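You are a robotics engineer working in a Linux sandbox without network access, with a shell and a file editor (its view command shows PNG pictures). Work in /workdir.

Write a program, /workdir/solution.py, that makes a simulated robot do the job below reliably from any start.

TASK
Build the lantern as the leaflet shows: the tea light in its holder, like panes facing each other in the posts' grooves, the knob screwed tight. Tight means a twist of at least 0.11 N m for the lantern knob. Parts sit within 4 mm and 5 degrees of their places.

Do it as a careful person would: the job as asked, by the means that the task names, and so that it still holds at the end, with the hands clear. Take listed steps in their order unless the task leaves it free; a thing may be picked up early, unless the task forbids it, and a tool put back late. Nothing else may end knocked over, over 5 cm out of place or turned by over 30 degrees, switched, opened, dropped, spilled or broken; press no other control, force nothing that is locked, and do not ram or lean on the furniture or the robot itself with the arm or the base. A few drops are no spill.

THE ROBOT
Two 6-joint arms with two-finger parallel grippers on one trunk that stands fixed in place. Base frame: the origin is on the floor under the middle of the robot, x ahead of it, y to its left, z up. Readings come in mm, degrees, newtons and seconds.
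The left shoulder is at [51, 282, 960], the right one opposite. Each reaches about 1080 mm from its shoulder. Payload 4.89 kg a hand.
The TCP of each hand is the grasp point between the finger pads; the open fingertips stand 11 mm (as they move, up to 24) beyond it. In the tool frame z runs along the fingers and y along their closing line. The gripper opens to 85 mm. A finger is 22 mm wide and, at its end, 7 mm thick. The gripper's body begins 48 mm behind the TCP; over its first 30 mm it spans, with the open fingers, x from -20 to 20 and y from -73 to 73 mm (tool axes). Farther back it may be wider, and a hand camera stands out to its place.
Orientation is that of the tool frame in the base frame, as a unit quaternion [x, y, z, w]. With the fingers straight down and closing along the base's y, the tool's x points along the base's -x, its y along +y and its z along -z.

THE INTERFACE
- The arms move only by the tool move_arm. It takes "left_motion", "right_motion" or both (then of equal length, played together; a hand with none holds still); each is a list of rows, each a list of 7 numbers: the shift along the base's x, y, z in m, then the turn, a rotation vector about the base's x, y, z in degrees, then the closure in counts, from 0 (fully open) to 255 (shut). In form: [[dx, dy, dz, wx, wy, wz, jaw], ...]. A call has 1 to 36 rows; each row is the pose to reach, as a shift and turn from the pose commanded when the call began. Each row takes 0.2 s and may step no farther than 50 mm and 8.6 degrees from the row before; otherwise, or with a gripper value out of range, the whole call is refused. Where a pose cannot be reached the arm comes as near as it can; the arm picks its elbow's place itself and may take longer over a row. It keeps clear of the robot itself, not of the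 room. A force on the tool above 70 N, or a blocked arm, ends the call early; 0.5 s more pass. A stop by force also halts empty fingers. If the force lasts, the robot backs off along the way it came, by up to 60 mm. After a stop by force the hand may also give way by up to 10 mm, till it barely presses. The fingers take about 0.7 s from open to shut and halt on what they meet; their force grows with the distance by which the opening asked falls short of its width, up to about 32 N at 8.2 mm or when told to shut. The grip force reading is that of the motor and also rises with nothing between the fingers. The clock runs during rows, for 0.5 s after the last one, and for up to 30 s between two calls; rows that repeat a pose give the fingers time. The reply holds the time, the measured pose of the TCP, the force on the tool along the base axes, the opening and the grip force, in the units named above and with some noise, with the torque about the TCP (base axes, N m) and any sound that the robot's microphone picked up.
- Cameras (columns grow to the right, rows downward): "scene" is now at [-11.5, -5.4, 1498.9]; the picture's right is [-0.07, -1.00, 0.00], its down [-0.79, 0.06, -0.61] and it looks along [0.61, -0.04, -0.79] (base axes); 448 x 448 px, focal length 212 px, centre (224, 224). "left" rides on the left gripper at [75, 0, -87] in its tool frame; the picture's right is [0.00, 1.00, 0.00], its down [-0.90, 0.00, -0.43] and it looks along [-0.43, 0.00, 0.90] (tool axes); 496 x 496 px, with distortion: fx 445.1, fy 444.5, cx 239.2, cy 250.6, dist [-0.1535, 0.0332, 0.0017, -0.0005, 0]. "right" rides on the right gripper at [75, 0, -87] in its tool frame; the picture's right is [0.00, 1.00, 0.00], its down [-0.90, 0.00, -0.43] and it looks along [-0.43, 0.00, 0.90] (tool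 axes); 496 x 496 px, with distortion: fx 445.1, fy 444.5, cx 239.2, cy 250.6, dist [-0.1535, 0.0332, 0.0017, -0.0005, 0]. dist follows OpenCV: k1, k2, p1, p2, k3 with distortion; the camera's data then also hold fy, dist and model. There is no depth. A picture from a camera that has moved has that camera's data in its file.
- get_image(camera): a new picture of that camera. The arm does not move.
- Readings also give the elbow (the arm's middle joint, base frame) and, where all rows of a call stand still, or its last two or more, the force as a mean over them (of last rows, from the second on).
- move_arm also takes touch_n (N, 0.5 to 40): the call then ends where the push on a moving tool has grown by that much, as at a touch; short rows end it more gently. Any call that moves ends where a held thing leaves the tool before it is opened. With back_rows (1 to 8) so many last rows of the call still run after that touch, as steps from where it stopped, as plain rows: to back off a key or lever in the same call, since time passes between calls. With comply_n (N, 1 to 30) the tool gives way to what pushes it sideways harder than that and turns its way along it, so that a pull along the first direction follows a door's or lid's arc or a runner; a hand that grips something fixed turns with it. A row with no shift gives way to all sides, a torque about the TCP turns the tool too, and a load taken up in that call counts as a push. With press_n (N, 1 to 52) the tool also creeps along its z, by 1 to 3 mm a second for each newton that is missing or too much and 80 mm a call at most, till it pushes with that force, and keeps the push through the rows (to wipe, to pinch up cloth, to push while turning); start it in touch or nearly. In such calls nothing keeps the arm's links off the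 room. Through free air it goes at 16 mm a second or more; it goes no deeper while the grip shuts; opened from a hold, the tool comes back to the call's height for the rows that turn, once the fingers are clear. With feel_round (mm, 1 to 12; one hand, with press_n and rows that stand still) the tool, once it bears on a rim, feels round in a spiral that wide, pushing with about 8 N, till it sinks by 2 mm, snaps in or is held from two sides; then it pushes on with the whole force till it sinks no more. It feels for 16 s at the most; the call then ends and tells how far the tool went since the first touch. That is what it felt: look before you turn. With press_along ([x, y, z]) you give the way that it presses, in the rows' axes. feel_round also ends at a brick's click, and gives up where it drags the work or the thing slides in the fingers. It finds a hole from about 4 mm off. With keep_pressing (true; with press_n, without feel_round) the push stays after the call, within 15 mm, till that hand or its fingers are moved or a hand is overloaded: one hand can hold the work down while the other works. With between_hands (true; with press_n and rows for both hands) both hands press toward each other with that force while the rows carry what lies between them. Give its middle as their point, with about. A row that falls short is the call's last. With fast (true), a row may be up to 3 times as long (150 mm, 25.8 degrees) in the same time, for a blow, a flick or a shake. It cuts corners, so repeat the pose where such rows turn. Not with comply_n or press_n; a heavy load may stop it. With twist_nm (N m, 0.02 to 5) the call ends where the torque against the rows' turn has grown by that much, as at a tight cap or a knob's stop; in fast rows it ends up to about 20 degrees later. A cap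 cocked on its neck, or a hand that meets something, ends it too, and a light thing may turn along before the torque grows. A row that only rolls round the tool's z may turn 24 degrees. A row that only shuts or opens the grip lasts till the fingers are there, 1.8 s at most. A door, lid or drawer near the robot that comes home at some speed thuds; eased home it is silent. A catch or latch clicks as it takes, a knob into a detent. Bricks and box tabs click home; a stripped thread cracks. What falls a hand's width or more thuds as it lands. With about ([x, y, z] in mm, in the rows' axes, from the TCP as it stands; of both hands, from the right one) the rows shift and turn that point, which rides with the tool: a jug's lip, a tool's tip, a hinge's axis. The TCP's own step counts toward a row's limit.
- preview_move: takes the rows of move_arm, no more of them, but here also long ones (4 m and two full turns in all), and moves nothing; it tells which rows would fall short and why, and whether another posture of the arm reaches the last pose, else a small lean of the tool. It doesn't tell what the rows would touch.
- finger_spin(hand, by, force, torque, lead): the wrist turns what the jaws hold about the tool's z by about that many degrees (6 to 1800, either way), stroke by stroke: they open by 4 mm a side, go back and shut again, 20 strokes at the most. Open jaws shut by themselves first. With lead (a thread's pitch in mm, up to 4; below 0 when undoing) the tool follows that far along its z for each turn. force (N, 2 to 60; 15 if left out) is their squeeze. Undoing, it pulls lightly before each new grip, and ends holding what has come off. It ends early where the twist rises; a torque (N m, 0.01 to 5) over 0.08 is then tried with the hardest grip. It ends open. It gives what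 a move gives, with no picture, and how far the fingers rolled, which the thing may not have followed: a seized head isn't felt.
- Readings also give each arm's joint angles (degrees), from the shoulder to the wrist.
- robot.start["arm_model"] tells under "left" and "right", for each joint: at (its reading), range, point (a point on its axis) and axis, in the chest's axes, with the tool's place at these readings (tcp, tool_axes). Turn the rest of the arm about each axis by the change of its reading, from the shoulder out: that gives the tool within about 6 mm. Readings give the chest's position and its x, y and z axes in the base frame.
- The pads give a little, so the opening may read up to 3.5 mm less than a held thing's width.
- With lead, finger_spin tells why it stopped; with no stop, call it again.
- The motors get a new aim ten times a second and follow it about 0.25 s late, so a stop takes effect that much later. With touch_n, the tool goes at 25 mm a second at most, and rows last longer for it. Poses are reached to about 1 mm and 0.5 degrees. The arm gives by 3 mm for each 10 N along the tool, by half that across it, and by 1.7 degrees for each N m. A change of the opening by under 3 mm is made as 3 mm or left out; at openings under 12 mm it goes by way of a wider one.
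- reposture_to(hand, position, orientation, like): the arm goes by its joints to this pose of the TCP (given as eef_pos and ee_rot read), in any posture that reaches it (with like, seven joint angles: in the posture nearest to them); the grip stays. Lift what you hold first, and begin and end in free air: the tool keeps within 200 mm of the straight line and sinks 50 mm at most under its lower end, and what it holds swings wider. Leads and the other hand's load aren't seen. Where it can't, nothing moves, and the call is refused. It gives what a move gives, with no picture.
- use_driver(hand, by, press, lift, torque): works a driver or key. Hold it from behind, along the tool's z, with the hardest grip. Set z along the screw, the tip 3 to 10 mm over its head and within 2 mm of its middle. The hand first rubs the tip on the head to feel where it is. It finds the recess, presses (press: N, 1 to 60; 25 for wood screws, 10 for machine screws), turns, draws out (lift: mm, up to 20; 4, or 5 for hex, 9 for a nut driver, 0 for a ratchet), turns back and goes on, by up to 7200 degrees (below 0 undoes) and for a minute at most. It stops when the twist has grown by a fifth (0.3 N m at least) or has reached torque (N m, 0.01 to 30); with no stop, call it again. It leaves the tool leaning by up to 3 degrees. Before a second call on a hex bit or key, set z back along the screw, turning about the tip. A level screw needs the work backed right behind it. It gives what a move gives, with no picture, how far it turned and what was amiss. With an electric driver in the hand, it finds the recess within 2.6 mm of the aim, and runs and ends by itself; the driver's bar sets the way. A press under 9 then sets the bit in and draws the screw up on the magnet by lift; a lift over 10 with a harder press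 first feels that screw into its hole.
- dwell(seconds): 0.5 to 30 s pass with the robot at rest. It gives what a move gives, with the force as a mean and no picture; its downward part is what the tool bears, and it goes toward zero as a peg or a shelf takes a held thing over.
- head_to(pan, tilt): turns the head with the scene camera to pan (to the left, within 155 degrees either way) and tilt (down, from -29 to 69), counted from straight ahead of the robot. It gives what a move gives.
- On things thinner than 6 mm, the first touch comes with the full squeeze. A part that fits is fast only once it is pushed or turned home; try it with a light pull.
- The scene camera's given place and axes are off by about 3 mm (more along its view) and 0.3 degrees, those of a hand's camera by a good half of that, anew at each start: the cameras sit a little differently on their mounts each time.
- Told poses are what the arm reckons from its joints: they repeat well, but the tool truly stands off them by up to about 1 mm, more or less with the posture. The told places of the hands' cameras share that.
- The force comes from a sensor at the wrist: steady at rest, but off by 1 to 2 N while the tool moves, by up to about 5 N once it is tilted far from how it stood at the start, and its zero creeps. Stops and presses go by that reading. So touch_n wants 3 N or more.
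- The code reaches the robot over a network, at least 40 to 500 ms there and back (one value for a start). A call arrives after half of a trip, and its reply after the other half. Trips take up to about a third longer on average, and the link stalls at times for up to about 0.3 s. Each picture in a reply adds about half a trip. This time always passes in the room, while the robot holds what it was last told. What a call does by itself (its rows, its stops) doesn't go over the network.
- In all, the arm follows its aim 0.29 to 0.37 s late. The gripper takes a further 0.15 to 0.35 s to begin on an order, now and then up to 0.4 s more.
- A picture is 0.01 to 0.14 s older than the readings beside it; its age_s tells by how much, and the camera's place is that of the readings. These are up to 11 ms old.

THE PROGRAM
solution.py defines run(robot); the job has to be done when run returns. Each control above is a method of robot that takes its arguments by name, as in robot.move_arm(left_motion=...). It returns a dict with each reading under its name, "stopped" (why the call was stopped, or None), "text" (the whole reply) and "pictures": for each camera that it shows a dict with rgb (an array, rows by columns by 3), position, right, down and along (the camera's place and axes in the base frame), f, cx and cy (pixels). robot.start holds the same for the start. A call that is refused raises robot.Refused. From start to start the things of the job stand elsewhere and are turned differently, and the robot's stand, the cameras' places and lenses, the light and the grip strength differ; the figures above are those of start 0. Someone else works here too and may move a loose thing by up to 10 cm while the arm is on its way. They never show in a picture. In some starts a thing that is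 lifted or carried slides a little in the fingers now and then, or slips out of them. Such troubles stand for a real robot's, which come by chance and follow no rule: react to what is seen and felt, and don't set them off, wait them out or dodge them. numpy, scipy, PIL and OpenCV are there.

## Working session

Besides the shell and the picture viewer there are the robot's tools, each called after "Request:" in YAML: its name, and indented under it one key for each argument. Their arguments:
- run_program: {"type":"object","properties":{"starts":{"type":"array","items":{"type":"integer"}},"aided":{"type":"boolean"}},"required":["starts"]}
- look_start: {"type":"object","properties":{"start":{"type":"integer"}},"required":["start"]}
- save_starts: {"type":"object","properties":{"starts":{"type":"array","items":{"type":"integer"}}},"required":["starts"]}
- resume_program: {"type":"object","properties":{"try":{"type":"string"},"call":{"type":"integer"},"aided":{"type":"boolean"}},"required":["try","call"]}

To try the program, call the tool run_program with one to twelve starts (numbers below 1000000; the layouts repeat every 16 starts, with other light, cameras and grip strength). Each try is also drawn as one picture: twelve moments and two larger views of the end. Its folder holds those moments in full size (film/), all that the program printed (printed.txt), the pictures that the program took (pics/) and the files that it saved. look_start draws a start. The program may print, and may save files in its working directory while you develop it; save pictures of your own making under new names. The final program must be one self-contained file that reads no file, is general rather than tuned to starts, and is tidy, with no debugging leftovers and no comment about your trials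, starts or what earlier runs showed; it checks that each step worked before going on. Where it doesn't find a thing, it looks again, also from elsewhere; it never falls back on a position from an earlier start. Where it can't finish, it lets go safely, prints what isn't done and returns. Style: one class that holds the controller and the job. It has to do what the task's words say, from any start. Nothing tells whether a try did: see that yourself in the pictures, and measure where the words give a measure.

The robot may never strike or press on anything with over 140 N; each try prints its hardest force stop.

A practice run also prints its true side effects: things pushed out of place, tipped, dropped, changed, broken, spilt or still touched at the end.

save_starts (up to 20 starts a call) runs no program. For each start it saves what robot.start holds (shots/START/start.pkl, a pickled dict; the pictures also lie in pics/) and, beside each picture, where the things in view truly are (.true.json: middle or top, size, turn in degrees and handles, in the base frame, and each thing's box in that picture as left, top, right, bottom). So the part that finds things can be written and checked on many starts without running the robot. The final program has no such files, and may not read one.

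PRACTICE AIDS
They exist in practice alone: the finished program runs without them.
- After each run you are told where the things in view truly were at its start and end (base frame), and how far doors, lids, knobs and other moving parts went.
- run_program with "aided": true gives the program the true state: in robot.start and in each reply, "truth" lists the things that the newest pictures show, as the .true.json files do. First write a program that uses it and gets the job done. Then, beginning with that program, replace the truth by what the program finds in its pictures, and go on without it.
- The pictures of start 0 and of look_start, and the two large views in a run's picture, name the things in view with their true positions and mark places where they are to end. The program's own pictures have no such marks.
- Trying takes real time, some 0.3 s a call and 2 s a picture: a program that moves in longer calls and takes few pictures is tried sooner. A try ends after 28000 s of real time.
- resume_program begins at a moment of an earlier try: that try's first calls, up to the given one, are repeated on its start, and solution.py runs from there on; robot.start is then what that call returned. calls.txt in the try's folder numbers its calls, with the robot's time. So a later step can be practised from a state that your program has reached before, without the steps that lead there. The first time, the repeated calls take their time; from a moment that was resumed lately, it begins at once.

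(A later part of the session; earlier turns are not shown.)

```bash
cd /workdir && sed -n 420,590p src/d_job.py; cat src/z_dev.py; cat e6.py e8.py mk.sh r.sh ed.py t5.py
```

```text
    def slots(self, thing):
        """The places where such a part can stand: where it or its like stood."""
        return [other.home for other in self.kit if other.shape.height == thing.shape.height]

    def easiest_way(self, thing, targets, slots):
        """The cost of the easiest way to the targets and its first leg: straight there, or to one of the slots."""
        obstacles, depth = self.obstacles(thing), STYLES[thing.kind].depth
        direct = plan_transfer(thing, targets, obstacles, depth)
        ways = [Record(cost=direct.cost if direct else 1000, plan=direct, direct=True)]
        for slot in slots if ways[0].cost > 60 else []:
            clear = [other for other in obstacles if norm(other.pose[:3, 3] - slot[:3, 3]) > 5]
            stops = alike(slot, 90 if thing.kind == "post" else thing.shape.symmetry)
            first = plan_transfer(thing, stops, clear, rack_depth(thing))
            second = first and plan_transfer(part(thing.kind, first.target), targets, clear, depth)
            if second:
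                ways.append(Record(cost=20 + first.cost + second.cost, plan=first, direct=False))
        return min(ways, key=lambda way: way.cost)

    def bring(self, thing, targets):
        """Brings a part to one of the targets. After a mishap it begins anew from where the part is."""
        for _ in range(7):
            free = [slot for slot in self.slots(thing)
                    if all(norm(other.pose[:3, 3] - slot[:3, 3]) > 10 for other in self.kit)]
            way = self.easiest_way(thing, targets, free)
            if way.plan:
                self.carry(thing, way.plan)
            elif thing.kind == "post" and fallen(thing):
                thing.pose = end_for_end(thing)
            else:
                raise RuntimeError(f"the {thing.kind} is out of reach")
            if any(sits(thing, target) for target in targets):
                return
        raise RuntimeError(f"the {thing.kind} could not be set in")

    def fit(self, thing, targets):
        self.bring(thing, targets)
        thing.placed = True

    def assign(self, things, places, allowed=lambda order: True):
        """Pairs parts with places (each a list of poses) so that the hands have the easiest work.

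        Parts that go straight to their place come first, and of them those for the far side.
        """
        ways = [[self.easiest_way(thing, targets, self.slots(thing)) for targets in places] for thing in things]
        orders = filter(allowed, itertools.permutations(range(len(places))))
        order = min(orders, key=lambda order: sum(row[k].cost for row, k in zip(ways, order)))
        turns = sorted(range(len(things)),
                       key=lambda n: (not ways[n][order[n]].direct, -places[order[n]][0][0, 3]))
        return [(things[n], order[n]) for n in turns]

    # ------------------------------------------------------------ the leaflet's steps

    def set_holder(self):
        self.fit(self.the("holder"), alike(raised(self.base.pose, BASE_TOP), 0))

    def set_light(self):
        self.fit(self.the("light"), alike(raised(self.base.pose, BASE_TOP + HOLDER_FLOOR), 0))

    def bring_knob_near(self):
        """Moves the knob to where another part stood, if the built lantern would bar the way to it."""
        knob, style = self.the("knob"), STYLES["knob"]
        roof = part("roof", raised(self.base.pose, SOCKET_FLOOR + POST - POCKET + FRAME - PLUG))
        obstacles = self.obstacles(knob) + [roof, body([box(66, 66, 0, SOCKET_FLOOR + POST)], self.base.pose)]
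        targets = alike(raised(roof.pose, CAP_TOP + THREAD), 0)

        def cost(where):
            plan = plan_transfer(part("knob", where), targets, obstacles, style.depth)
            return plan.cost if plan else 1000

        spot = min((thing.home for thing in self.some("", True)), key=cost)
        if cost(knob.pose) > cost(spot) + 25:
            self.bring(knob, alike(spot, 0))

    def set_posts(self):
        self.bring_knob_near()
        places = [[self.base.pose @ shift(socket + SOCKET_FLOOR * Z) @ turn(90 * k * Z)]
                  for k, socket in enumerate(SOCKETS)]
        for post, k in self.assign(self.some("post", False), places):
            self.fit(post, places[k])

    def post_tops(self):
        """The tops of the placed posts, in the order of the sockets."""
        tops = [apply(post.pose, POST * Z) for post in self.some("post", True)]
        return np.array([min(tops, key=lambda top: norm(top - socket)) for socket in apply(self.base.pose, SOCKETS)])

    def pane_place(self, side):
        a, b = self.post_tops()[[side, (side + 1) % 4]]
        yaw = np.degrees(np.arctan2(b[1] - a[1], b[0] - a[0]))
        return alike(shift(np.r_[(a + b)[:2] / 2, self.floor() + BASE_TOP]) @ turn(yaw * Z), 180)

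    def set_panes(self):
        panes = sorted(self.some("pane", False), key=lambda pane: pane.kind)
        places = [self.pane_place(side) for side in range(4)]
        for pane, side in self.assign(panes, places, lambda order: (order[0] - order[1]) % 2 == 0):
            self.fit(pane, self.pane_place(side))

    def set_frame(self):
        centre = np.r_[self.post_tops().mean(0)[:2], self.floor() + SOCKET_FLOOR + POST - POCKET]
        self.fit(self.the("frame"), alike(pose(self.base.pose[:3, :3], centre), 90))

    def set_roof(self):
        self.fit(self.the("roof"), alike(raised(upright(self.the("frame").pose), FRAME - PLUG), 90))

    def set_knob(self):
        self.fit(self.the("knob"), alike(raised(upright(self.the("roof").pose), CAP_TOP + THREAD), 0))

    def knob_height(self):
        """How far the knob stands above its seat on the roof."""
        knob = self.the("knob")
        views = self.look_twice(middle(knob))
        if settle(views, knob, self.bodies(), np.array([1, 1, 1.5, 0.3, 0.3, 1e-3]), CLOSE_SLACK) < FAIR_FIT:
            raise RuntimeError("the knob is not seen on its stud")
        return (inverse(self.the("roof").pose) @ knob.pose)[2, 3] - CAP_TOP

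    def spin(self, degrees):
        """Turns the knob with the fingers. Tells whether the twist rose to that of a tight knob."""
        reply = self.update(self.robot.finger_spin(hand=self.hand, by=degrees, force=15, torque=TWIST,
                                                   lead=PITCH * float(np.sign(degrees))))
        self.aim[self.hand] = self.told(self.hand)
        self.jaw[self.hand] = None
        self.set_gap(STYLES["knob"].opening)
        return "torque asked for" in (reply["stopped"] or "")

    def tighten_knob(self):
        """Screws the knob down till it is on its seat and has twice running resisted the full twist."""
        knob, roof = self.the("knob"), self.the("roof")
        plan = plan_transfer(knob, [stance(knob)], self.obstacles(knob), 0, lean=0)
        if plan is None:
            raise RuntimeError("the knob is out of reach")
        self.use(plan.hand)
        self.set_gap(STYLES["knob"].opening)
        self.travel(drawn_in(self.hand, raised(stance(knob) @ plan.grasp, 45)))
        self.watch(knob)
        self.knob_height()
        stops, square = 0, roof.pose
        for _ in range(12):
            self.move(stance(knob) @ plan.grasp, step=9.0)
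            resisted = self.spin(540)
            seated = self.knob_height() < 1.5
            if resisted and not seated:
                self.spin(-300)
            stops = stops + 1 if resisted and seated else 0
            if stops == 2:
                break
        self.lift(60, step=15.0)
        if stops < 2:
            raise RuntimeError("the knob did not come tight")
        self.knob_height()
        if not sits(roof, square):
            raise RuntimeError("the roof has turned with the knob")

    def build(self):
        steps = [("finding the parts", self.survey), ("the holder", self.set_holder),
                 ("the tea light", self.set_light), ("the posts", self.set_posts), ("the panes", self.set_panes),
                 ("the top frame", self.set_frame), ("the roof", self.set_roof), ("the knob", self.set_knob),
                 ("tightening the knob", self.tighten_knob)]
        try:
            while steps:
                steps[0][1]()
                steps.pop(0)
            print("The lantern is built.")
        except (RuntimeError, self.robot.Refused) as trouble:
            print(f"Stopped, as {trouble}. Not done: {', '.join(name for name, _ in steps)}.")
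        for hand in (OTHER[self.hand], self.hand):
            with suppress(RuntimeError, self.robot.Refused):
                self.use(hand)


import pickle, time, traceback
np.set_printoptions(suppress=True, precision=2, linewidth=170)
def show(T): return np.r_[T[:3,3],Rotation.from_matrix(T[:3,:3]).as_euler('xyz',degrees=True)].round(2)
T0 = time.time()
def LOG(*a):
    with open('log.txt','a') as f: print(*a, file=f)
class Counting:
    def __init__(self, robot, count=0): self.r = robot; self.count = count; self.start = robot.start; self.Refused = robot.Refused
    def __getattr__(self, name):
        def call(**k):
            self.count += 1
            reply = getattr(self.r, name)(**k)
            heard = [l for l in reply['text'].split('\n') if 'sound' in l or 'heard' in l]
            if heard or (reply.get('stopped') and 'as much as was asked' not in reply['stopped']): LOG('   !!', self.count, reply.get('stopped'), heard)
            return reply
        return call
_settle = settle
def settle(*a, **k):
    settle.last = _settle(*a, **k); return settle.last
class Dev(LanternBuilder):
    n = 0
    def note(self, *a): LOG(f"[{self.state['clock']:.0f}] c{self.robot.count} v{self.n}", *a)
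    def mark(self, name):
        pickle.dump(self.snapshot(), open(name + '.pkl', 'wb')); self.note('== mark', name, 'real', round(time.time() - T0))
    def snapshot(self):
        return dict(hand=self.hand, mount=dict(self.mount), offset={k: v.copy() for k, v in self.offset.items()}, base=self.base and self.base.pose,
                    kit=[(t.kind, t.pose, t.home, t.placed) for t in self.kit], fixtures=[([s.corners for s in f.solids], f.pose) for f in self.fixtures],
                    held=next((k for k, t in enumerate(self.kit) if t is self.held), None), grip=self.grip, aim=dict(self.aim), jaw=dict(self.jaw),
                    state={k: v for k, v in self.state.items() if k != 'pictures'}, count=self.robot.count, surveyed=self.surveyed)
    def look(self):
        v = super().look()
        self.n += 1
        d = self.snapshot(); d['picture'] = self.state['pictures'][self.hand]
        pickle.dump(d, open(f'v{self.n:03d}.pkl', 'wb'))
        return v
    def look_twice(self, near):
        o = self.offset[self.hand].copy(); r = super().look_twice(near); self.doff = self.offset[self.hand] - o; return r
    def sight(self, thing, share):
        p = thing.pose
        try: super().sight(thing, share)
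        finally: self.note('sight', thing.kind, round(settle.last, 2), show(thing.pose) - show(p))
    def take(self, thing, plan):
        self.mark(f'take{self.robot.count:03d}')
        self.note('plan', thing.kind, plan.hand, round(plan.cost), show(thing.pose @ plan.grasp), show(plan.target))
        self.target = plan.target
        try: super().take(thing, plan)
        finally: self.note('gap', self.gap(), self.state[self.hand + '_gripper_force'], self.state[self.hand + '_eef_pos'])
    def check_grip(self):
        g = self.grip; s = None
        try: s = super().check_grip(); return s
        finally: self.note('grip', s and round(s, 2), show(shift(-8 * Z) @ self.grip @ inverse(g) @ shift(8 * Z)), 'off', self.doff, 'at', show(inverse(self.target) @ self.tool() @ self.grip))
    def insert(self, target, depth):
        self.target = target; super().insert(target, depth)
    def lower(self, target, depth):
        a = self.held.pose[:3, 3] - target[:3, 3]; super().lower(target, depth)
        self.note('tap from', a, 'to', self.held.pose[:3, 3] - target[:3, 3], self.state[self.hand + '_ft_force'])
    def set_back(self):
        self.note('MISHAP', traceback.format_exc().strip().split('\n')[-1], self.gap(), self.state[self.hand + '_eef_pos']); self.mark(f'mishap{self.robot.count:03d}'); super().set_back()
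    def find_again(self, thing):
        p = thing.pose; super().find_again(thing); self.note('FOUND', thing.kind, show(thing.pose), 'moved', thing.pose[:3, 3] - p[:3, 3])
    def locate(self, thing, target):
        super().locate(thing, target); self.note('placed', thing.kind, round(settle.last, 2), show(inverse(target) @ thing.pose))
    def knob_height(self):
        h = None
        try: h = super().knob_height(); return h
        finally: self.note('knob', h and round(h, 2), round(settle.last, 2), 'roof', show(inverse(self.base.pose) @ self.the('roof').pose))
    def spin(self, d):
        r = super().spin(d); self.note('spin', self.state.get('fingers rolled'), r); return r
def marked(name):
    def step(self): getattr(LanternBuilder, name)(self); self.mark(name)
    setattr(Dev, name, step)
for _n in ('survey','set_holder','set_light','set_posts','set_panes','set_frame','set_roof','set_knob','tighten_knob'): marked(_n)
def restore(b, d):
    if isinstance(d, str): d = pickle.load(open(d, 'rb'))
    b.state = {**d['state'], **b.state}; b.hand=d['hand']; b.mount=dict(d['mount']); b.offset={k:v.copy() for k,v in d['offset'].items()}; b.aim=dict(d['aim']); b.jaw=dict(d['jaw'])
    b.base=part('base',d['base']) if d['base'] is not None else None
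    if 'kit' not in d: d['kit']=[(k,p,p,False) for k,p in d['loose']]+[(k,p,p,True) for k,p in d['placed']]
    b.kit=[part(k,p) for k,p,_,_ in d['kit']]
    for t,(_,_,h,p) in zip(b.kit,d['kit']): t.home=h; t.placed=p
    b.fixtures=[body([solid(c) for c in cs],p) for cs,p in d['fixtures']]
    b.held=b.kit[d['held']] if d['held'] is not None else None; b.grip=d['grip']; b.surveyed=d.get('surveyed',True)
    if hasattr(b.robot,'count'): b.robot.count=d.get('count',0)
    return b
def run(robot):
    b = Dev(Counting(robot)); b.build(); b.mark('end')
def run(robot):
    b = restore(Dev(Counting(robot)), '/workdir/runs/015_start64/mishap119.pkl')
    t = b.held; b.held = None
    target = b.base.pose @ shift(SOCKETS[1] + SOCKET_FLOOR * Z) @ turn(90 * Z)
    b.set_gap(34); b.lift(50, step=15.0); b.locate(t, target)
    try: b.fit(t, [target])
    finally: b.mark('end')
#!/bin/bash
cat src/a_geom.py <(echo; echo) src/b_vision.py src/c_plan.py src/d_job.py src/z_dev.py $1 > solution.py
python3 -c "import ast;ast.parse(open('solution.py').read())" && python3 -c "import solution"
#!/bin/bash
cd /workdir; PYTHONPATH=/workdir:$PYTHONPATH python3 "$@"
def edit(path, *pairs):
    path='/workdir/src/'+path
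    s=open(path).read()
    for old,new in pairs:
        assert s.count(old)==1,(path,old,s.count(old))
        s=s.replace(old,new)
    open(path,'w').write(s)
from dev import *
import sys
N={'frame':'lantern top frame','roof':'lantern roof','holder':'tea light holder','light':'battery tea light','knob':'lantern knob','post':'lantern post','red pane':'berry pane','blue pane':'blue flower pane'}
def from_truth(s):
    T=truth(s); b=LanternBuilder(Record(start=load(s))); b.surveyed=True
    c=[t for t in T if t['name']=='lantern base'][0]['centre']; b.base=part('base',shift([c[0],c[1],769]))
    for k,n in N.items():
        for t in T:
            if t['name']==n: b.kit.append(part(k,shift([*t['centre'][:2],round(t['centre'][2]-t['size'][2]/2)])@turn(t['yaw']*Z)))
    [setattr(t,'home',t.pose) for t in b.kit]; b.fixtures=[body([box(77, 40, 0, 22), box(40, 77, 0, 22)], b.base.pose)]+racks(b.kit,769)
    return b
if __name__=='__main__':
  for s in map(int,sys.argv[1:]):
    b=from_truth(s); b.note=lambda *a: a[0]=='knob cost' and print(a); out=[]
    if b.missing(): print(s,'missing',b.missing())
    def carry(thing,targets,depth,room):
        plan=plan_transfer(thing,targets,b.obstacles(thing),depth)
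        out.append(f"{thing.kind[:4]}{'*' if depth==RACK else ''}:"+(f"{plan.hand[0]}{round(tilt(turn(180*X)@plan.target@plan.grasp))}({plan.cost:.0f})" if plan else 'NONE'))
        thing.home=thing.pose; thing.pose=plan.target if plan else targets[0]
    b.carry=carry; t=time.time()
    for step in ('set_holder','set_light','set_posts','set_panes','set_frame','set_roof','set_knob'):
        try: getattr(b,step)()
        except Exception as e: out.append(step+'?')
    print(s,round(time.time()-t),' '.join(out))
```

```bash
cd /workdir && cat src/b_vision.py
```

```text
# ---------------------------------------------------------------- pictures

def project(view, points):
    """Pixel places of points, and whether they fall inside the picture."""
    local = apply(inverse(view.camera), points)
    depth = np.maximum(local[..., 2], 1.0)
    x, y = local[..., 0] / depth, local[..., 1] / depth
    k1, k2, p1, p2, k3 = view.dist
    r2 = np.minimum(x * x + y * y, 1.0)
    radial = 1 + r2 * (k1 + r2 * (k2 + r2 * k3))
    u = view.focal[0] * (x * radial + 2 * p1 * x * y + p2 * (r2 + 2 * x * x)) + view.centre[0]
    v = view.focal[1] * (y * radial + 2 * p2 * x * y + p1 * (r2 + 2 * y * y)) + view.centre[1]
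    rows, columns = view.image.shape[:2]
    inside = (local[..., 2] > 30) & (u > 4) & (u < columns - 5) & (v > 4) & (v < rows - 5)
    return np.stack([u, v], -1), inside


def sample(image, pixels):
    return cv2.remap(image, pixels.astype(np.float32), None, cv2.INTER_LINEAR, borderMode=cv2.BORDER_REPLICATE)


def rays(view, pixels):
    matrix = np.array([[view.focal[0], 0, view.centre[0]], [0, view.focal[1], view.centre[1]], [0, 0, 1]])
    flat = cv2.undistortPoints(np.asarray(pixels, float).reshape(-1, 1, 2), matrix, view.dist).reshape(-1, 2)
    return np.c_[flat, np.ones(len(flat))] @ view.camera[:3, :3].T


def make_view(picture, mount, hands):
    """A picture with its camera's pose, corrected by the mount, and the hands that may be in it."""
    axes = Rotation.from_matrix(np.array([picture["right"], picture["down"], picture["along"]]).T)
    told = pose(axes.as_matrix(), picture["position"])
    return Record(image=np.asarray(picture["rgb"], np.float32), told=told, mount=mount, camera=told @ mount, hands=hands,
                  focal=(picture["f"], picture.get("fy", picture["f"])), centre=(picture["cx"], picture["cy"]),
                  dist=np.array(picture.get("dist", [0] * 5), float), colours=None)


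def ramp(values, zero, one):
    return np.clip((values - zero) / (one - zero), 0, 1)


def colour_maps(view):
    """How much each pixel looks like each of the parts' colours, judged against the pale green board."""
    if view.colours is None:
        logs = np.log(cv2.GaussianBlur(view.image, (0, 0), 0.7) + 4)
        few = logs[::4, ::4].reshape(-1, 3)
        pale = few[(np.ptp(few, axis=1) < 0.3) & (few.mean(1) > np.percentile(few.mean(1), 90) - 0.5)]
        board = pale[pale[:, 0] - pale[:, 1] <= np.percentile(pale[:, 0] - pale[:, 1], 70)] if len(pale) else few
        logs -= np.median(board, 0)
        light, red, blue = logs.mean(2), logs[..., 0] - logs[..., 1], logs[..., 2] - logs[..., 1]
        lit, glare = ramp(light, -2.0, -1.6), ramp(view.image[..., 0], 235, 250)
        rows, columns = light.shape
        grid = np.stack(np.meshgrid(np.arange(2, columns, 4), np.arange(2, rows, 4)), -1)
        eye = view.camera[:3, 3]
        covered = hidden(eye, eye + 400 * rays(view, grid), view.hands).reshape(grid.shape[:2])
        covered = ndimage.binary_dilation(covered, iterations=2).astype(np.float32)
        view.colours = {
            "open": 1 - cv2.resize(covered, (columns, rows), interpolation=cv2.INTER_NEAREST),
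            "brown": lit * ramp(red, 0.12, 0.22) * ramp(red, 0.7, 0.55) * ramp(red + blue, 0.0, 0.1),
            "gold": np.maximum(lit * ramp(blue, -0.3, -0.45) * ramp(red, -0.05, 0.05), glare * ramp(blue, -0.1, -0.2)),
            "green": lit * ramp(red, -0.15, -0.3) * ramp(blue, -0.12, -0.25),
            "red": lit * ramp(red, 0.4, 0.6) * ramp(blue, -0.5, -0.3),
            "blue": lit * ramp(blue, 0.12, 0.25) * ramp(red, 0.15, 0.05),
            "white": ramp(light, -0.05, 0.15) * ramp(red, 0.02, 0.07) * ramp(blue, -0.2, -0.1),
        }
    return view.colours


# ---------------------------------------------------------------- fitting models to edges

PROFILE_STEP = 0.5


def edges_in_view(view, thing, bodies, reach):
    """The thing's visible edge samples, with the picture's contrast across each up to `reach` pixels away."""
    eye = view.camera[:3, 3]
    edges = [thing.shape.edges]
    local_eye = apply(inverse(thing.pose), eye)
    for radius, low, high in thing.shape.barrels:
        spread = np.arccos(min(1.0, radius / max(norm(local_eye[:2]), 1e-6)))
        for bearing in np.arctan2(local_eye[1], local_eye[0]) + np.array([-spread, spread]):
            foot = radius * np.array([np.cos(bearing), np.sin(bearing), 0])
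            edges.append(line(foot + low * Z, foot + high * Z, 1.2))
    edges = np.vstack(edges)
    points, tangents = apply(thing.pose, edges[:, :3]), edges[:, 3:] @ thing.pose[:3, :3].T
    pixels, keep = project(view, points)
    along = project(view, points + tangents)[0] - pixels
    keep &= norm(along) > 0.12 * view.focal[0] / norm(points - eye)
    others = [other for other in bodies if other is not thing] + view.hands
    for margin in np.array([[1, 1, 0], [-1, -1, 0], [1, -1, 0], [-1, 1, 0]]) @ view.camera[:3, :3].T:
        keep[keep] = ~hidden(eye + 0.06 * norm(local_eye) * margin, points[keep], [thing])
        keep[keep] = ~hidden(eye, points[keep] + 0.8 * margin, others)
    points, pixels, along = points[keep], pixels[keep], along[keep]
    if len(points) == 0:
        return None
    along /= norm(along)[:, None]
    across = np.c_[-along[:, 1], along[:, 0]]
    offsets = np.arange(-reach - 1, reach + 1.01, PROFILE_STEP)
    track = pixels[:, None] + offsets[None, :, None] * across[:, None]
    profile = sum(sample(view.image, track + k * along[:, None]) for k in (-2, -1, 0, 1, 2)) / 5
    contrast = norm(profile[:, 4:] - profile[:, :-4]) / 2
    slope = np.stack([np.sum((project(view, points + 0.1 * axis)[0] - pixels) * across, 1) / 0.1
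                      for axis in np.eye(3)], 1)
    return Record(points=points, slope=slope, contrast=contrast, offsets=offsets[2:-2])


def motion_rows(found, frame):
    """Pixels by which each sample moves for a shift (mm) and a turn (degrees) in a frame."""
    lever = np.radians(np.cross(found.points - frame[:3, 3], found.slope))
    return np.c_[found.slope @ frame[:3, :3], lever @ frame[:3, :3]]


def strength(contrast):
    contrast = np.maximum(contrast - 2, 0)
    return contrast / (contrast + 8)


def nearest_edges(found, width):
    """For each sample, how far off the best nearby edge lies, and its strength."""
    c = found.contrast
    peak = (c[:, 1:-1] >= c[:, :-2]) & (c[:, 1:-1] > c[:, 2:])
    merit = peak * np.sqrt(c[:, 1:-1]) * np.exp(-0.5 * (found.offsets[1:-1] / width) ** 2)
    rows, k = np.arange(len(c)), merit.argmax(1) + 1
    before, top, after = c[rows, k - 1], c[rows, k], c[rows, k + 1]
    fine = 0.5 * (before - after) / np.minimum(before - 2 * top + after, -1e-6)
    return found.offsets[k] + PROFILE_STEP * np.clip(fine, -1, 1), strength(top) * (merit.max(1) > 0)


def best_step(founds, frame, spread):
    """The shift and turn in a frame, within about the spread, that lays the most samples on edges."""
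    rows = np.vstack([motion_rows(found, frame) for found in founds]) * spread
    merit = strength(np.vstack([found.contrast for found in founds]))
    offsets = founds[0].offsets
    merit = np.pad(merit - 0.5 * ndimage.uniform_filter1d(merit, 17, axis=1), ((0, 0), (1, 1)))
    random = np.random.default_rng(0)
    steps = np.vstack([np.zeros(6), random.normal(size=(1500, 6)) * 0.7])
    effect = np.sqrt((rows ** 2).mean(0)) + 1e-6
    blur = min(4.0, max(1.0, effect.max() / 2.5))
    for _ in range(7):
        smooth = ndimage.gaussian_filter1d(merit, blur / PROFILE_STEP, axis=1, mode="constant")
        index = np.rint((steps @ rows.T - offsets[0]) / PROFILE_STEP).astype(int) + 1
        score = smooth[np.arange(len(rows)), np.clip(index, 0, len(offsets) + 1)].mean(1)
        best = steps[np.argsort(-score * (1 - 0.01 * (steps ** 2).sum(1)))[:25]]
        scatter = np.minimum(0.6 * blur / effect, 0.3)
        steps = np.vstack([best, np.repeat(best, 24, 0) + random.normal(size=(600, 6)) * scatter])
        blur = max(0.5, blur * 0.65)
    return best[0] * spread


def own_frame(thing):
    """Level axes on top of a part, which is where it is best seen."""
    top = middle(thing) + abs(thing.pose[2, 2]) * thing.shape.height / 2 * Z
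    return pose(upright(thing.pose)[:3, :3], top)


def search(views, thing, bodies, spread, frame=None):
    """Moves the thing to where its edges match best. The spread is in the frame, or in the thing's own."""
    frame = own_frame(thing) if frame is None else frame
    for scale in (1.0, 0.3):
        nearest = min(norm(view.camera[:3, 3] - middle(thing)) for view in views)
        sway = max(spread[:3]) + np.radians(max(spread[3:])) * 60
        reach = int(np.clip(1.5 * scale * sway * views[0].focal[0] / nearest, 5, 40))
        founds = [found for found in (edges_in_view(view, thing, bodies, reach) for view in views) if found]
        if founds:
            step = best_step(founds, frame, scale * np.asarray(spread, float))
            thing.pose = frame @ nudge(step) @ inverse(frame) @ thing.pose


def register(view, things, bodies, spread):
    """Shifts the camera so that things of known pose match the picture."""
    founds = [found for found in (edges_in_view(view, thing, bodies, 14) for thing in things) if found]
    if sum(len(found.points) for found in founds) > 30:
        view.camera = view.camera @ nudge(-best_step(founds, view.camera, np.asarray(spread, float)))


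def refine(views, free, fixed, bodies, slack, mount_spread=None):
    """Least squares on the edges, for the poses of the free things and of the cameras.

    free lists (thing, spread, frame) as for search. Each camera is tied by its slack (mm, degrees)
    to view.told @ view.mount. With mount_spread, a further correction shared by all views is returned.
    """
    size = 6 * (len(free) + len(views) + 1)
    frames = [own_frame(thing) if frame is None else frame for thing, _, frame in free]
    spreads = np.r_[np.ravel([spread for _, spread, _ in free]), np.tile(np.repeat(slack, 3), len(views)),
                    np.repeat(mount_spread or (1e-4, 1e-4), 3)]
    state = np.zeros(size)
    for k, view in enumerate(views, len(free)):
        offset = inverse(view.told @ view.mount) @ view.camera
        state[6 * k:6 * k + 6] = np.r_[offset[:3, 3], turn_between(np.eye(4), offset)]
    starts = [thing.pose for thing, _, _ in free]
    for width in (1.5, 1.0, 0.8):
        rows, misses, strengths = [], [], []
        for v, view in enumerate(views, len(free)):
            for t, thing in enumerate([entry[0] for entry in free] + list(fixed)):
                found = edges_in_view(view, thing, bodies, 3)
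                if found:
                    block = np.zeros((len(found.points), size))
                    block[:, 6 * v:6 * v + 6] = block[:, -6:] = -motion_rows(found, view.camera)
                    if t < len(free):
                        block[:, 6 * t:6 * t + 6] = motion_rows(found, frames[t])
                    miss, weight = nearest_edges(found, width)
                    rows.append(block), misses.append(miss), strengths.append(weight)
        if not rows:
            break
        rows, misses, strengths = np.vstack(rows), np.concatenate(misses), np.concatenate(strengths)
        step = np.zeros(size)
        for _ in range(4):
            weight = strengths / (1 + ((misses - rows @ step) / (0.6 * width)) ** 2) ** 2 / 0.8 ** 2
            step = np.linalg.solve((rows.T * weight) @ rows + np.diag(spreads ** -2.0),
                                   rows.T @ (weight * misses) - state / spreads ** 2)
        state += step
        for t, (thing, _, _) in enumerate(free):
            thing.pose = frames[t] @ nudge(state[6 * t:6 * t + 6]) @ inverse(frames[t]) @ starts[t]
        for v, view in enumerate(views, len(free)):
            view.camera = view.told @ view.mount @ nudge(state[-6:]) @ nudge(state[6 * v:6 * v + 6])
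    return nudge(state[-6:])


def edge_hits(views, thing, bodies):
    """For each of the thing's visible edge samples, how well it lies on an edge in the pictures."""
    hits = [np.zeros(0)]
    for view in views:
        found = edges_in_view(view, thing, bodies, 3)
        if found:
            width = np.clip(0.4 * norm(found.slope).mean(), 1.0, 1.8)
            miss, weight = nearest_edges(found, width)
            hits.append(ramp(np.abs(miss) / width, 1.6, 0.8) * ramp(weight, 0.05, 0.25))
    return np.concatenate(hits)


def edge_support(views, thing, bodies):
    hits = edge_hits(views, thing, bodies)
    return hits.mean() if len(hits) >= 12 else 0.0


# ---------------------------------------------------------------- finding parts

CELL = 3.0
FAIR_FIT = 0.55


def colour_at(views, colour, points):
    """How much a grid of points has the colour in the views that show each; less where few do."""
    total, count = 0, 0
    for view in views:
        pixels, inside = project(view, points)
        maps = colour_maps(view)
        seen = inside * sample(maps["open"], pixels)
        total, count = total + seen * sample(maps[colour], pixels), count + seen
    return (1.3 * total / (count + 0.9)).astype(np.float32), (count > 0.5).astype(np.float32)


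def colour_matches(views, kind, rest, floor, centre, half, count):
    """The poses on a floor, within `half` of a centre, where the colours best suit a part resting so."""
    model = SHAPES[kind]
    points = apply(rest, model.paint)
    if model.colour == "white" and tilt(rest) == 0:
        points = points[points[:, 2] > points[:, 2].max() - 2]
    layers = np.rint((points[:, 2] - points[:, 2].max()) / 20)
    heights = {layer: points[layers == layer, 2].mean() for layer in np.unique(layers)}
    size = int(norm(points[:, :2]).max() / CELL) + 6
    axes = [np.arange(c - h - size * CELL, c + h + size * CELL, CELL) for c, h in zip(centre, half)]
    grid = np.stack(np.meshgrid(*axes, 0.0, indexing="ij"), -1)[:, :, 0]
    planes = {layer: colour_at(views, model.colour, grid + (floor + z) * Z) for layer, z in heights.items()}
    widest = max(heights, key=lambda layer: (np.ptp(points[layers == layer, :2], axis=0).sum().round(-1), layer))

    def blend(layer, mask):
        return np.array([cv2.filter2D(plane, -1, mask.astype(np.float32)) for plane in planes[layer]])

    period = 180 if tilt(rest) else model.symmetry
    yaws = np.arange(0, period, 7.5) if period and size > 12 else [0]
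    scores = []
    for yaw in yaws:
        cells = np.rint(apply(turn(yaw * Z), points)[:, :2] / CELL).astype(int) + size
        masks = {layer: np.zeros((2 * size + 1,) * 2, bool) for layer in heights}
        for layer, mask in masks.items():
            mask[tuple(cells[layers == layer].T)] = True
        apart = ndimage.distance_transform_edt(~np.any(list(masks.values()), 0)) * CELL
        on, seen = sum(blend(layer, mask) for layer, mask in masks.items())
        off, around = blend(widest, (apart > 5) & (apart < 13))
        scores.append(on / np.maximum(seen, 0.5 * sum(map(np.sum, masks.values()))) - off / np.maximum(around, 1))
    best, which = np.max(scores, 0), np.argmax(scores, 0)
    peaks = np.argwhere((best == ndimage.maximum_filter(best, 7)) & (best > 0.25))
    peaks = sorted(map(tuple, peaks), key=lambda cell: -best[cell])[:count]
    return [(best[cell], shift(grid[cell] + floor * Z) @ turn(yaws[which[cell]] * Z) @ rest) for cell in peaks]


def loose_spread(thing):
    """How far a roughly placed part may be off. The roof may rest aslant on the board's edge."""
    if fallen(thing):
        return np.full(6, 5.0)
    tilts = {"roof": (8, 8), "post": (0.3, 0.3), "red pane": (2.5, 0.2), "blue pane": (2.5, 0.2)}
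    reach = 7 if thing.kind == "roof" else 4
    rise = 0.3 if thing.shape.height > 100 else reach
    return np.array([reach, reach, rise, *tilts.get(thing.kind, (1, 1)), 5 if thing.shape.symmetry else 1e-3])


def settle(views, thing, bodies, spread, slack=(0.4, 0.06)):
    """Fits a part to the views and returns how well it fits."""
    search(views, thing, bodies, spread)
    refine([Record(**vars(view)) for view in views], [(thing, spread, None)], [], bodies, slack)
    return edge_support(views, thing, bodies)


def best_of(views, thing, bodies, poses):
    """Gives the thing that one of the poses which the views support best."""
    others = [other for other in bodies if other is not thing]
    thing.pose = max(poses, key=lambda where: np.sum(edge_hits(views, part(thing.kind, where), others) - 0.6))


def turn_grooves(views, thing, bodies):
    """Finds which of a post's sides have the grooves."""
    if thing.kind == "post":
        best_of(views, thing, bodies, alike(thing.pose, 90))


def find_heading(views, thing, bodies):
    """Finds which way a post or a fallen part is turned, which the colours don't tell."""
    if fallen(thing):
        headings, spread = [0] if thing.kind == "post" else range(0, 360, 30), [4, 4, 6, 8, 8, 12]
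    else:
        headings, spread = (0, 30, 60), [3, 3, 0.3, 0.4, 0.4, 12]
    poses = []
    for guess in [nudge(np.r_[0, 0, 0, heading * Z], middle(thing)) @ thing.pose for heading in headings]:
        thing.pose = guess
        search(views, thing, bodies, np.array(spread))
        poses.append(thing.pose)
    best_of(views, thing, bodies, poses)
    turn_grooves(views, thing, bodies)


def overlap(thing, others):
    return clearance(apply(thing.pose, thing.shape.skin), others) < -1.2


def detect(views, kind, count, known, fixtures, floor, centre, half, rest=np.eye(4)):
    """Up to `count` parts of a kind that the views show, other than the known ones; the surest first."""
    found = []
    for colour, where in colour_matches(views, kind, rest, floor, centre, half, 6 * count + 4):
        thing = part(kind, where)
        showing = [view for view in views if project(view, middle(thing))[1]]
        if not showing or any(norm(middle(thing) - middle(other)) < 14 for other in known + found):
            continue
        if kind == "post" or fallen(thing):
            find_heading(showing, thing, known + fixtures)
        support = settle(showing, thing, known + fixtures, loose_spread(thing))
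        if abs(thing.pose[2, 3] - floor) < 4 and kind != "roof" and not fallen(thing):
            thing.pose = raised(thing.pose, floor - thing.pose[2, 3])
            support = settle(showing, thing, known + fixtures, loose_spread(thing) * (0.5, 0.5, 0.05, 1, 1, 0.3))
        thing.merit = support + colour / 2
        needed = 0.68 if thing.shape.colour == "white" else FAIR_FIT
        if support > needed and thing.merit > 0.85 and not overlap(thing, known):
            found.append(thing)
        if sum(other.merit > 1.0 for other in found) >= count:
            break
    chosen = []
    for thing in sorted(found, key=lambda thing: -thing.merit):
        if len(chosen) < count and not overlap(thing, chosen):
            chosen.append(thing)
    return chosen


def racks(things, floor):
    """The racks in which the posts and the panes stand, each as the hull of two neighbours' feet."""
    found = []
    for a, b in itertools.combinations(things, 2):
        if a.shape.height == b.shape.height > 100 and norm(a.pose[:2, 3] - b.pose[:2, 3]) < 70:
            half = (21, 21) if a.kind == "post" else (57, 17)
            feet = np.vstack([apply(thing.pose, rectangle(*half, 0)) for thing in (a, b)]) * (1, 1, 0)
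            found.append(body([solid(feet, feet + 22 * Z)], shift(floor * Z)))
    return found
```

```bash
cd /workdir && grep -n "v12[0-9]\|v13[0-9]\|v14[0-9]\|v15[0-9]\|v2[01][0-9]" runs/017_start81/log.txt | cut -c1-210 | head -120; cat dev.py
```

```text
105:[662] c323 v120 placed blue pane 0.95 [ 0.21 -0.68 -0.1  -0.02 -0.18  0.01]
106:[662] c323 v120 == mark take323 real 1940
107:[662] c323 v120 plan red pane left 56 [927.4   11.77 863.41 178.38  40.19  89.27] [865.     1.81 768.5    0.     0.    89.96]
108:[672] c326 v121 sight red pane 1.0 [-4.57 -0.86  0.06  2.94  0.06 -0.33]
109:[674] c328 v122 sight red pane 1.0 [-0.15 -0.04  0.    0.17  0.04  0.01]
110:[680] c331 v123 sight red pane 0.88 [ 0.6  -1.25  0.   -0.08 -0.07  0.23]
111:[684] c333 v123 gap 3.2 30.0 [925.2, 10.4, 898.8]
112:[690] c337 v125 grip 0.88 [ 0.65  0.56 -1.28  0.12 -0.21 -0.1 ] off [ 0.01 -0.18 -0.33] at [ 1.56 -0.28 49.9  -0.1   0.    0.05]
113:[693] c340 v127 grip 0.86 [ 0.26  0.31 -0.05 -0.14 -0.13 -0.06] off [-0.13 -0.25 -0.01] at [ 0.45 -0.08 33.79 -0.17  0.13  0.18]
114:[699] c342 v127 tap from [ 0.28  0.35 25.99] to [-0.25  0.66 17.96] [-1.0, -1.0, -1.4]
115:[699] c344 v129 grip 0.86 [-0.77 -0.29  0.2  -0.08 -0.19  0.08] off [ 0.01  0.1  -0.19] at [-0.24  0.36 18.13 -0.21  0.18  0.14]
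116:[707] c347 v129 tap from [ 0.33  0.19 26.11] to [ 0.73  0.39 17.81] [-0.9, -0.9, -0.7]
117:[707] c349 v131 grip 0.87 [-0.11 -0.08  0.24  0.08  0.03 -0.16] off [-0.15 -0.02 -0.01] at [ 0.19 -0.26 17.68  0.15 -0.36 -0.2 ]
118:[717] c354 v131 tap from [ 0.64  0.1  26.04] to [ 0.84  0.27 18.21] [-0.9, -1.5, -0.4]
119:[717] c356 v133 grip 0.84 [-0.24 -0.08  0.22  0.14 -0.01 -0.03] off [ 0.14 -0.14  0.  ] at [-0.21 -0.69 18.2  -0.13  0.27 -0.2 ]
120:[725] c359 v133 tap from [ 0.04  0.59 25.8 ] to [ 0.04  0.69 18.2 ] [-1.3, -1.5, -0.6]
121:[725] c361 v135 grip 0.86 [ 0.1   0.45  0.58 -0.21  0.18 -0.16] off [-0.2   0.11  0.07] at [ 0.78 -0.41 17.73  0.34  0.09  0.56]
122:[733] c365 v135 tap from [-1.07  0.05 25.75] to [-0.67  0.15 17.45] [-0.8, -1.2, -0.7]
123:[733] c367 v137 grip 0.86 [ 0.12 -0.15 -0.25 -0.16  0.02  0.1 ] off [ 0.15  0.12 -0.1 ] at [ 0.54  0.37 17.46 -0.48 -0.34  0.03]
124:[744] c372 v137 tap from [ 0.18 -0.7  25.93] to [ 0.36 -0.76 17.42] [-1.1, -1.6, -0.3]
125:[744] c374 v139 grip 0.88 [-0.2   0.17  0.03  0.09  0.17  0.1 ] off [ 0.01 -0.07  0.16] at [-0.75 -0.5  17.66  0.25 -0.2  -0.02]
126:[751] c377 v139 tap from [ 2.01  0.08 25.69] to [ 1.88 -0.25 17.71] [-1.1, -1.0, -0.7]
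127:[751] c379 v141 grip 0.86 [-0.27 -0.25 -0.24  0.23 -0.2  -0.04] off [-0.03  0.11 -0.11] at [-0.49 -1.27 17.97 -0.09  0.17 -0.2 ]
128:[759] c382 v141 tap from [ 0.97  1.71 26.37] to [ 0.97  1.51 17.97] [-0.7, -1.0, -0.6]
129:[759] c384 v143 grip 0.84 [ 0.22 -0.19  0.02  0.07  0.03  0.1 ] off [0.04 0.03 0.09] at [ 1.74 -0.8  17.89 -0.1   0.14 -0.33]
130:[771] c390 v143 tap from [-1.25  1.89 26.26] to [-1.05  1.89 17.86] [-1.1, -1.0, -0.7]
131:[771] c392 v145 grip 0.88 [-0.25 -0.08 -0.24 -0.11 -0.21  0.39] off [-0.15  0.14 -0.27] at [ 1.67  0.8  17.96  0.1   0.21 -0.06]
132:[779] c396 v145 tap from [-1.81  0.49 25.57] to [-0.75  0.59 17.33] [-0.8, -2.0, -0.6]
133:[779] c398 v147 grip 0.81 [-0.01 -0.16 -0.47  0.29 -0.38 -0.08] off [0.32 0.1  0.1 ] at [ 0.38  1.03 17.85 -0.19 -0.03 -0.07]
134:[790] c403 v147 tap from [-1.07 -1.5  26.13] to [-0.87 -1.2  18.03] [-1.4, -1.6, -1.0]
135:[790] c405 v149 grip 0.87 [-0.09 -0.11  0.15  0.07  0.05 -0.02] off [-0.04  0.04  0.04] at [-1.27  1.11 18.    0.38  0.29 -0.11]
136:[797] c408 v149 tap from [ 1.32 -1.58 26.12] to [ 1.55 -1.52 19.1 ] [-1.0, -1.7, -0.1]
137:[797] c410 v151 grip 0.87 [ 0.39  0.53  0.56 -0.16  0.85 -0.21] off [-0.22  0.04  0.09] at [-0.23 -1.89 18.4  -0.15 -0.59  0.09]
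138:[800] c411 v151 MISHAP RuntimeError: the red pane would not go in 3.2 [866.7, 11.6, 891.6]
139:[800] c411 v151 == mark mishap411 real 2434
140:[810] c416 v153 grip 0.84 [ 0.2  -0.09 -0.14 -0.12 -0.07  0.1 ] off [-0.1  -0.02 -0.04] at [-0.08  0.45 49.82 -0.07 -0.24  0.25]
141:[813] c419 v155 grip 0.83 [-0.22 -0.25 -0.38  0.01 -0.1   0.07] off [ 0.12 -0.   -0.21] at [-0.26  0.54 33.89 -0.08  0.04  0.27]
142:[819] c421 v155 tap from [ 0.28 -0.16 25.65] to [ 0.32 -0.96 18.13] [-0.9, -1.0, -1.1]
143:[819] c423 v157 grip 0.88 [ 0.35  0.03  0.34  0.12  0.23 -0.04] off [ 0.04 -0.3   0.19] at [-0.85 -0.19 17.8   0.16 -0.01  0.09]
144:[834] c429 v157 tap from [-0.35  0.26 26.17] to [-0.68 -0.21 -0.04] [-1.3, -1.1, -1.2]
145:[834] c431 v159 grip 0.88 [ 0.13 -0.03 -0.14  0.03 -0.07  0.18] off [-0.08 -0.11  0.11] at [-0.23  0.67  0.11 -0.14 -0.15 -0.16]
186:[1034] c551 v200 FOUND red pane [924.69  -0.58 768.53  -0.79  -0.06  90.88] moved [-0.25  1.61 -0.15]
187:[1034] c551 v200 placed red pane 0.91 [ -2.35 -59.69   0.03  -0.79  -0.06   0.92]
188:[1034] c551 v200 == mark take551 real 3190
189:[1034] c551 v200 plan red pane left 55 [923.21  11.   863.47 178.97  39.94  90.22] [865.     1.81 768.5    0.     0.    89.96]
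190:[1046] c555 v201 sight red pane 1.0 [ 1.   -0.64  0.03 -0.63  0.   -0.66]
191:[1048] c557 v202 sight red pane 1.0 [-0.78  1.29 -0.01  0.37  0.02 -0.02]
192:[1054] c560 v203 sight red pane 1.0 [ 0.3  -2.09  0.01  0.09  0.09  0.13]
193:[1058] c562 v203 gap 3.2 29.6 [925.9, 10.8, 899.3]
194:[1063] c566 v205 grip 0.87 [ 0.4   0.81 -0.76 -0.14 -0.34 -0.26] off [-0.05  0.31 -0.2 ] at [ 0.53 -0.47 49.84  0.42  0.03  0.37]
195:[1066] c569 v207 grip 0.86 [ 0.23 -0.01  0.16 -0.14 -0.03 -0.11] off [ 0.09 -0.03  0.19] at [-0.27  0.38 33.87  0.39  0.06  0.55]
196:[1078] c573 v207 tap from [-0.44 -0.15 26.15] to [ 0.26 -0.87 -0.03] [-1.8, -2.1, 0.0]
197:[1078] c575 v209 grip 0.87 [-0.31 -0.09 -0.1   0.23 -0.54  0.02] off [ 0.03 -0.09 -0.03] at [-1.96  0.09  0.29  0.24  0.6  -0.02]
198:[1083] c579 v211 placed red pane 0.91 [-3.19  0.15  0.1  -0.02  0.79 -0.02]
199:[1083] c579 v211 == mark take579 real 3303
200:[1083] c579 v211 plan red pane right 23 [ 864.8    -2.55  867.65 -179.98    7.21  -90.06] [ 830.56 -250.42  792.53    0.      0.      0.15]
201:[1096] c584 v212 sight red pane 0.97 [ 0.15  1.06 -0.01 -0.29 -0.18 -0.38]
202:[1098] c586 v213 sight red pane 0.91 [ 0.98  0.37  0.   -0.32 -0.1   0.13]
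203:[1104] c589 v214 sight red pane 0.98 [-1.17  0.36  0.    0.63 -0.22  0.02]
204:[1108] c591 v214 gap 2.8 29.6 [864.9, -1.5, 902.9]
205:[1117] c595 v216 grip 0.94 [-0.35  0.47 -0.43  0.19 -0.55  0.14] off [-0.38 -0.35 -0.36] at [ -0.98   1.58 145.29   0.26  -0.12   0.06]
206:[1120] c598 v218 grip 0.91 [ 0.25 -0.12  0.07 -0.15 -0.18 -0.09] off [0.02 0.22 0.15] at [ -1.6    1.81 129.83   0.41   0.16   0.05]
207:[1139] c605 v218 tap from [  0.29   0.31 121.04] to [-0.01  0.61  0.24] [-0.1, 0.0, 1.2]
from tools import *
import time, glob
for f in ('a_geom','b_vision','c_plan','d_job','z_dev'): exec(compile(open(f'/workdir/src/{f}.py').read(),f,'exec'))
def rundir(run): return sorted(glob.glob(f'/workdir/runs/{run}*'))[-1]
def hands_of(r,own):
    out=[]
    for h in ('left','right'):
        t,R=toolpose(r,h); g=gripper(round(r[h+'_finger_gap']))
        out.append(Record(pose=pose(R,t),solids=g.fingers if h==own else g.solids))
    return out
def xview(run,n,own,mount=np.eye(4)):
    p,r,_=xp(run,n); return make_view(p,mount,hands_of(r,own))
def snap(run,n): return pickle.load(open(f'{rundir(run)}/'+(f'v{n:03d}.pkl' if isinstance(n,int) else n+'.pkl'),'rb'))
def world(run,n):
    d=snap(run,n); b=restore(LanternBuilder(Record(start=d['state'])),d)
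    if 'picture' in d:
        b.view=make_view(dict(d['picture'],position=d['picture']['position']+b.offset[b.hand]),b.mount[b.hand],[b.hand_body(h,h!=b.hand) for h in SIDE])
    return b
def draw(view,things,bodies,k=2,crop=True,margin=15,gamma=1):
    im=up((255*(view.image/255)**gamma).astype(np.uint8),k); allp=[]
    for t in things:
        f=edges_in_view(view,t,bodies,3)
        if not f: continue
        m,w=nearest_edges(f,1.0); px=project(view,f.points)[0]; allp.append(px)
        for (u,v),a,b in zip(px,m,w):
            cv2.circle(im,(int(((u+.5)*k-.5)*16),int(((v+.5)*k-.5)*16)),12,(0,255,0) if abs(a)<1.2 and b>.2 else (255,0,255),-1,cv2.LINE_AA,4)
    if crop and allp:
        a=np.vstack(allp); lo=np.maximum(a.min(0)-margin,0).astype(int)*k; hi=(a.max(0)+margin).astype(int)*k
        im=im[lo[1]:hi[1],lo[0]:hi[0]]
    return np.ascontiguousarray(im[::-1,::-1])
def fitsize(im,s):
    k=s/max(im.shape[:2]); return cv2.resize(im,None,fx=k,fy=k,interpolation=cv2.INTER_AREA if k<1 else cv2.INTER_CUBIC)
def show(T): return np.r_[T[:3,3],Rotation.from_matrix(T[:3,:3]).as_euler('xyz',degrees=True)].round(2)
def sheet(run,ns,size=280,cols=4,marks=False,out='tmp/a.png'):
    ims=[]
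    for n in ns:
        b=world(run,n)
        im=fitsize(draw(b.view,b.parts() if marks else [],b.bodies(),k=2,crop=False),size)
        cv2.putText(im,str(n),(3,14),0,.5,(255,255,0),1); ims.append(im)
    save(out,grid(ims,cols))
from scipy.optimize import minimize
def fitdims(views,make,x0,T,bodies=()):
    def cost(x):
        t=Record(shape=Record(edges=np.vstack(make(x)[0]),barrels=make(x)[1]),solids=T.solids,pose=T.pose)
        s=[]
        for v in views:
            f=edges_in_view(v,t,list(bodies),1)
            if f: s.append(np.sqrt(f.contrast[:,2]))
        return -np.concatenate(s).mean()
    x0=np.array(x0,float)
    r=minimize(cost,x0,method='Nelder-Mead',options=dict(initial_simplex=np.vstack([x0,x0+np.eye(len(x0))*.5]),xatol=.02,fatol=1e-3))
    return r.x.round(2),round(r.fun,2)
```

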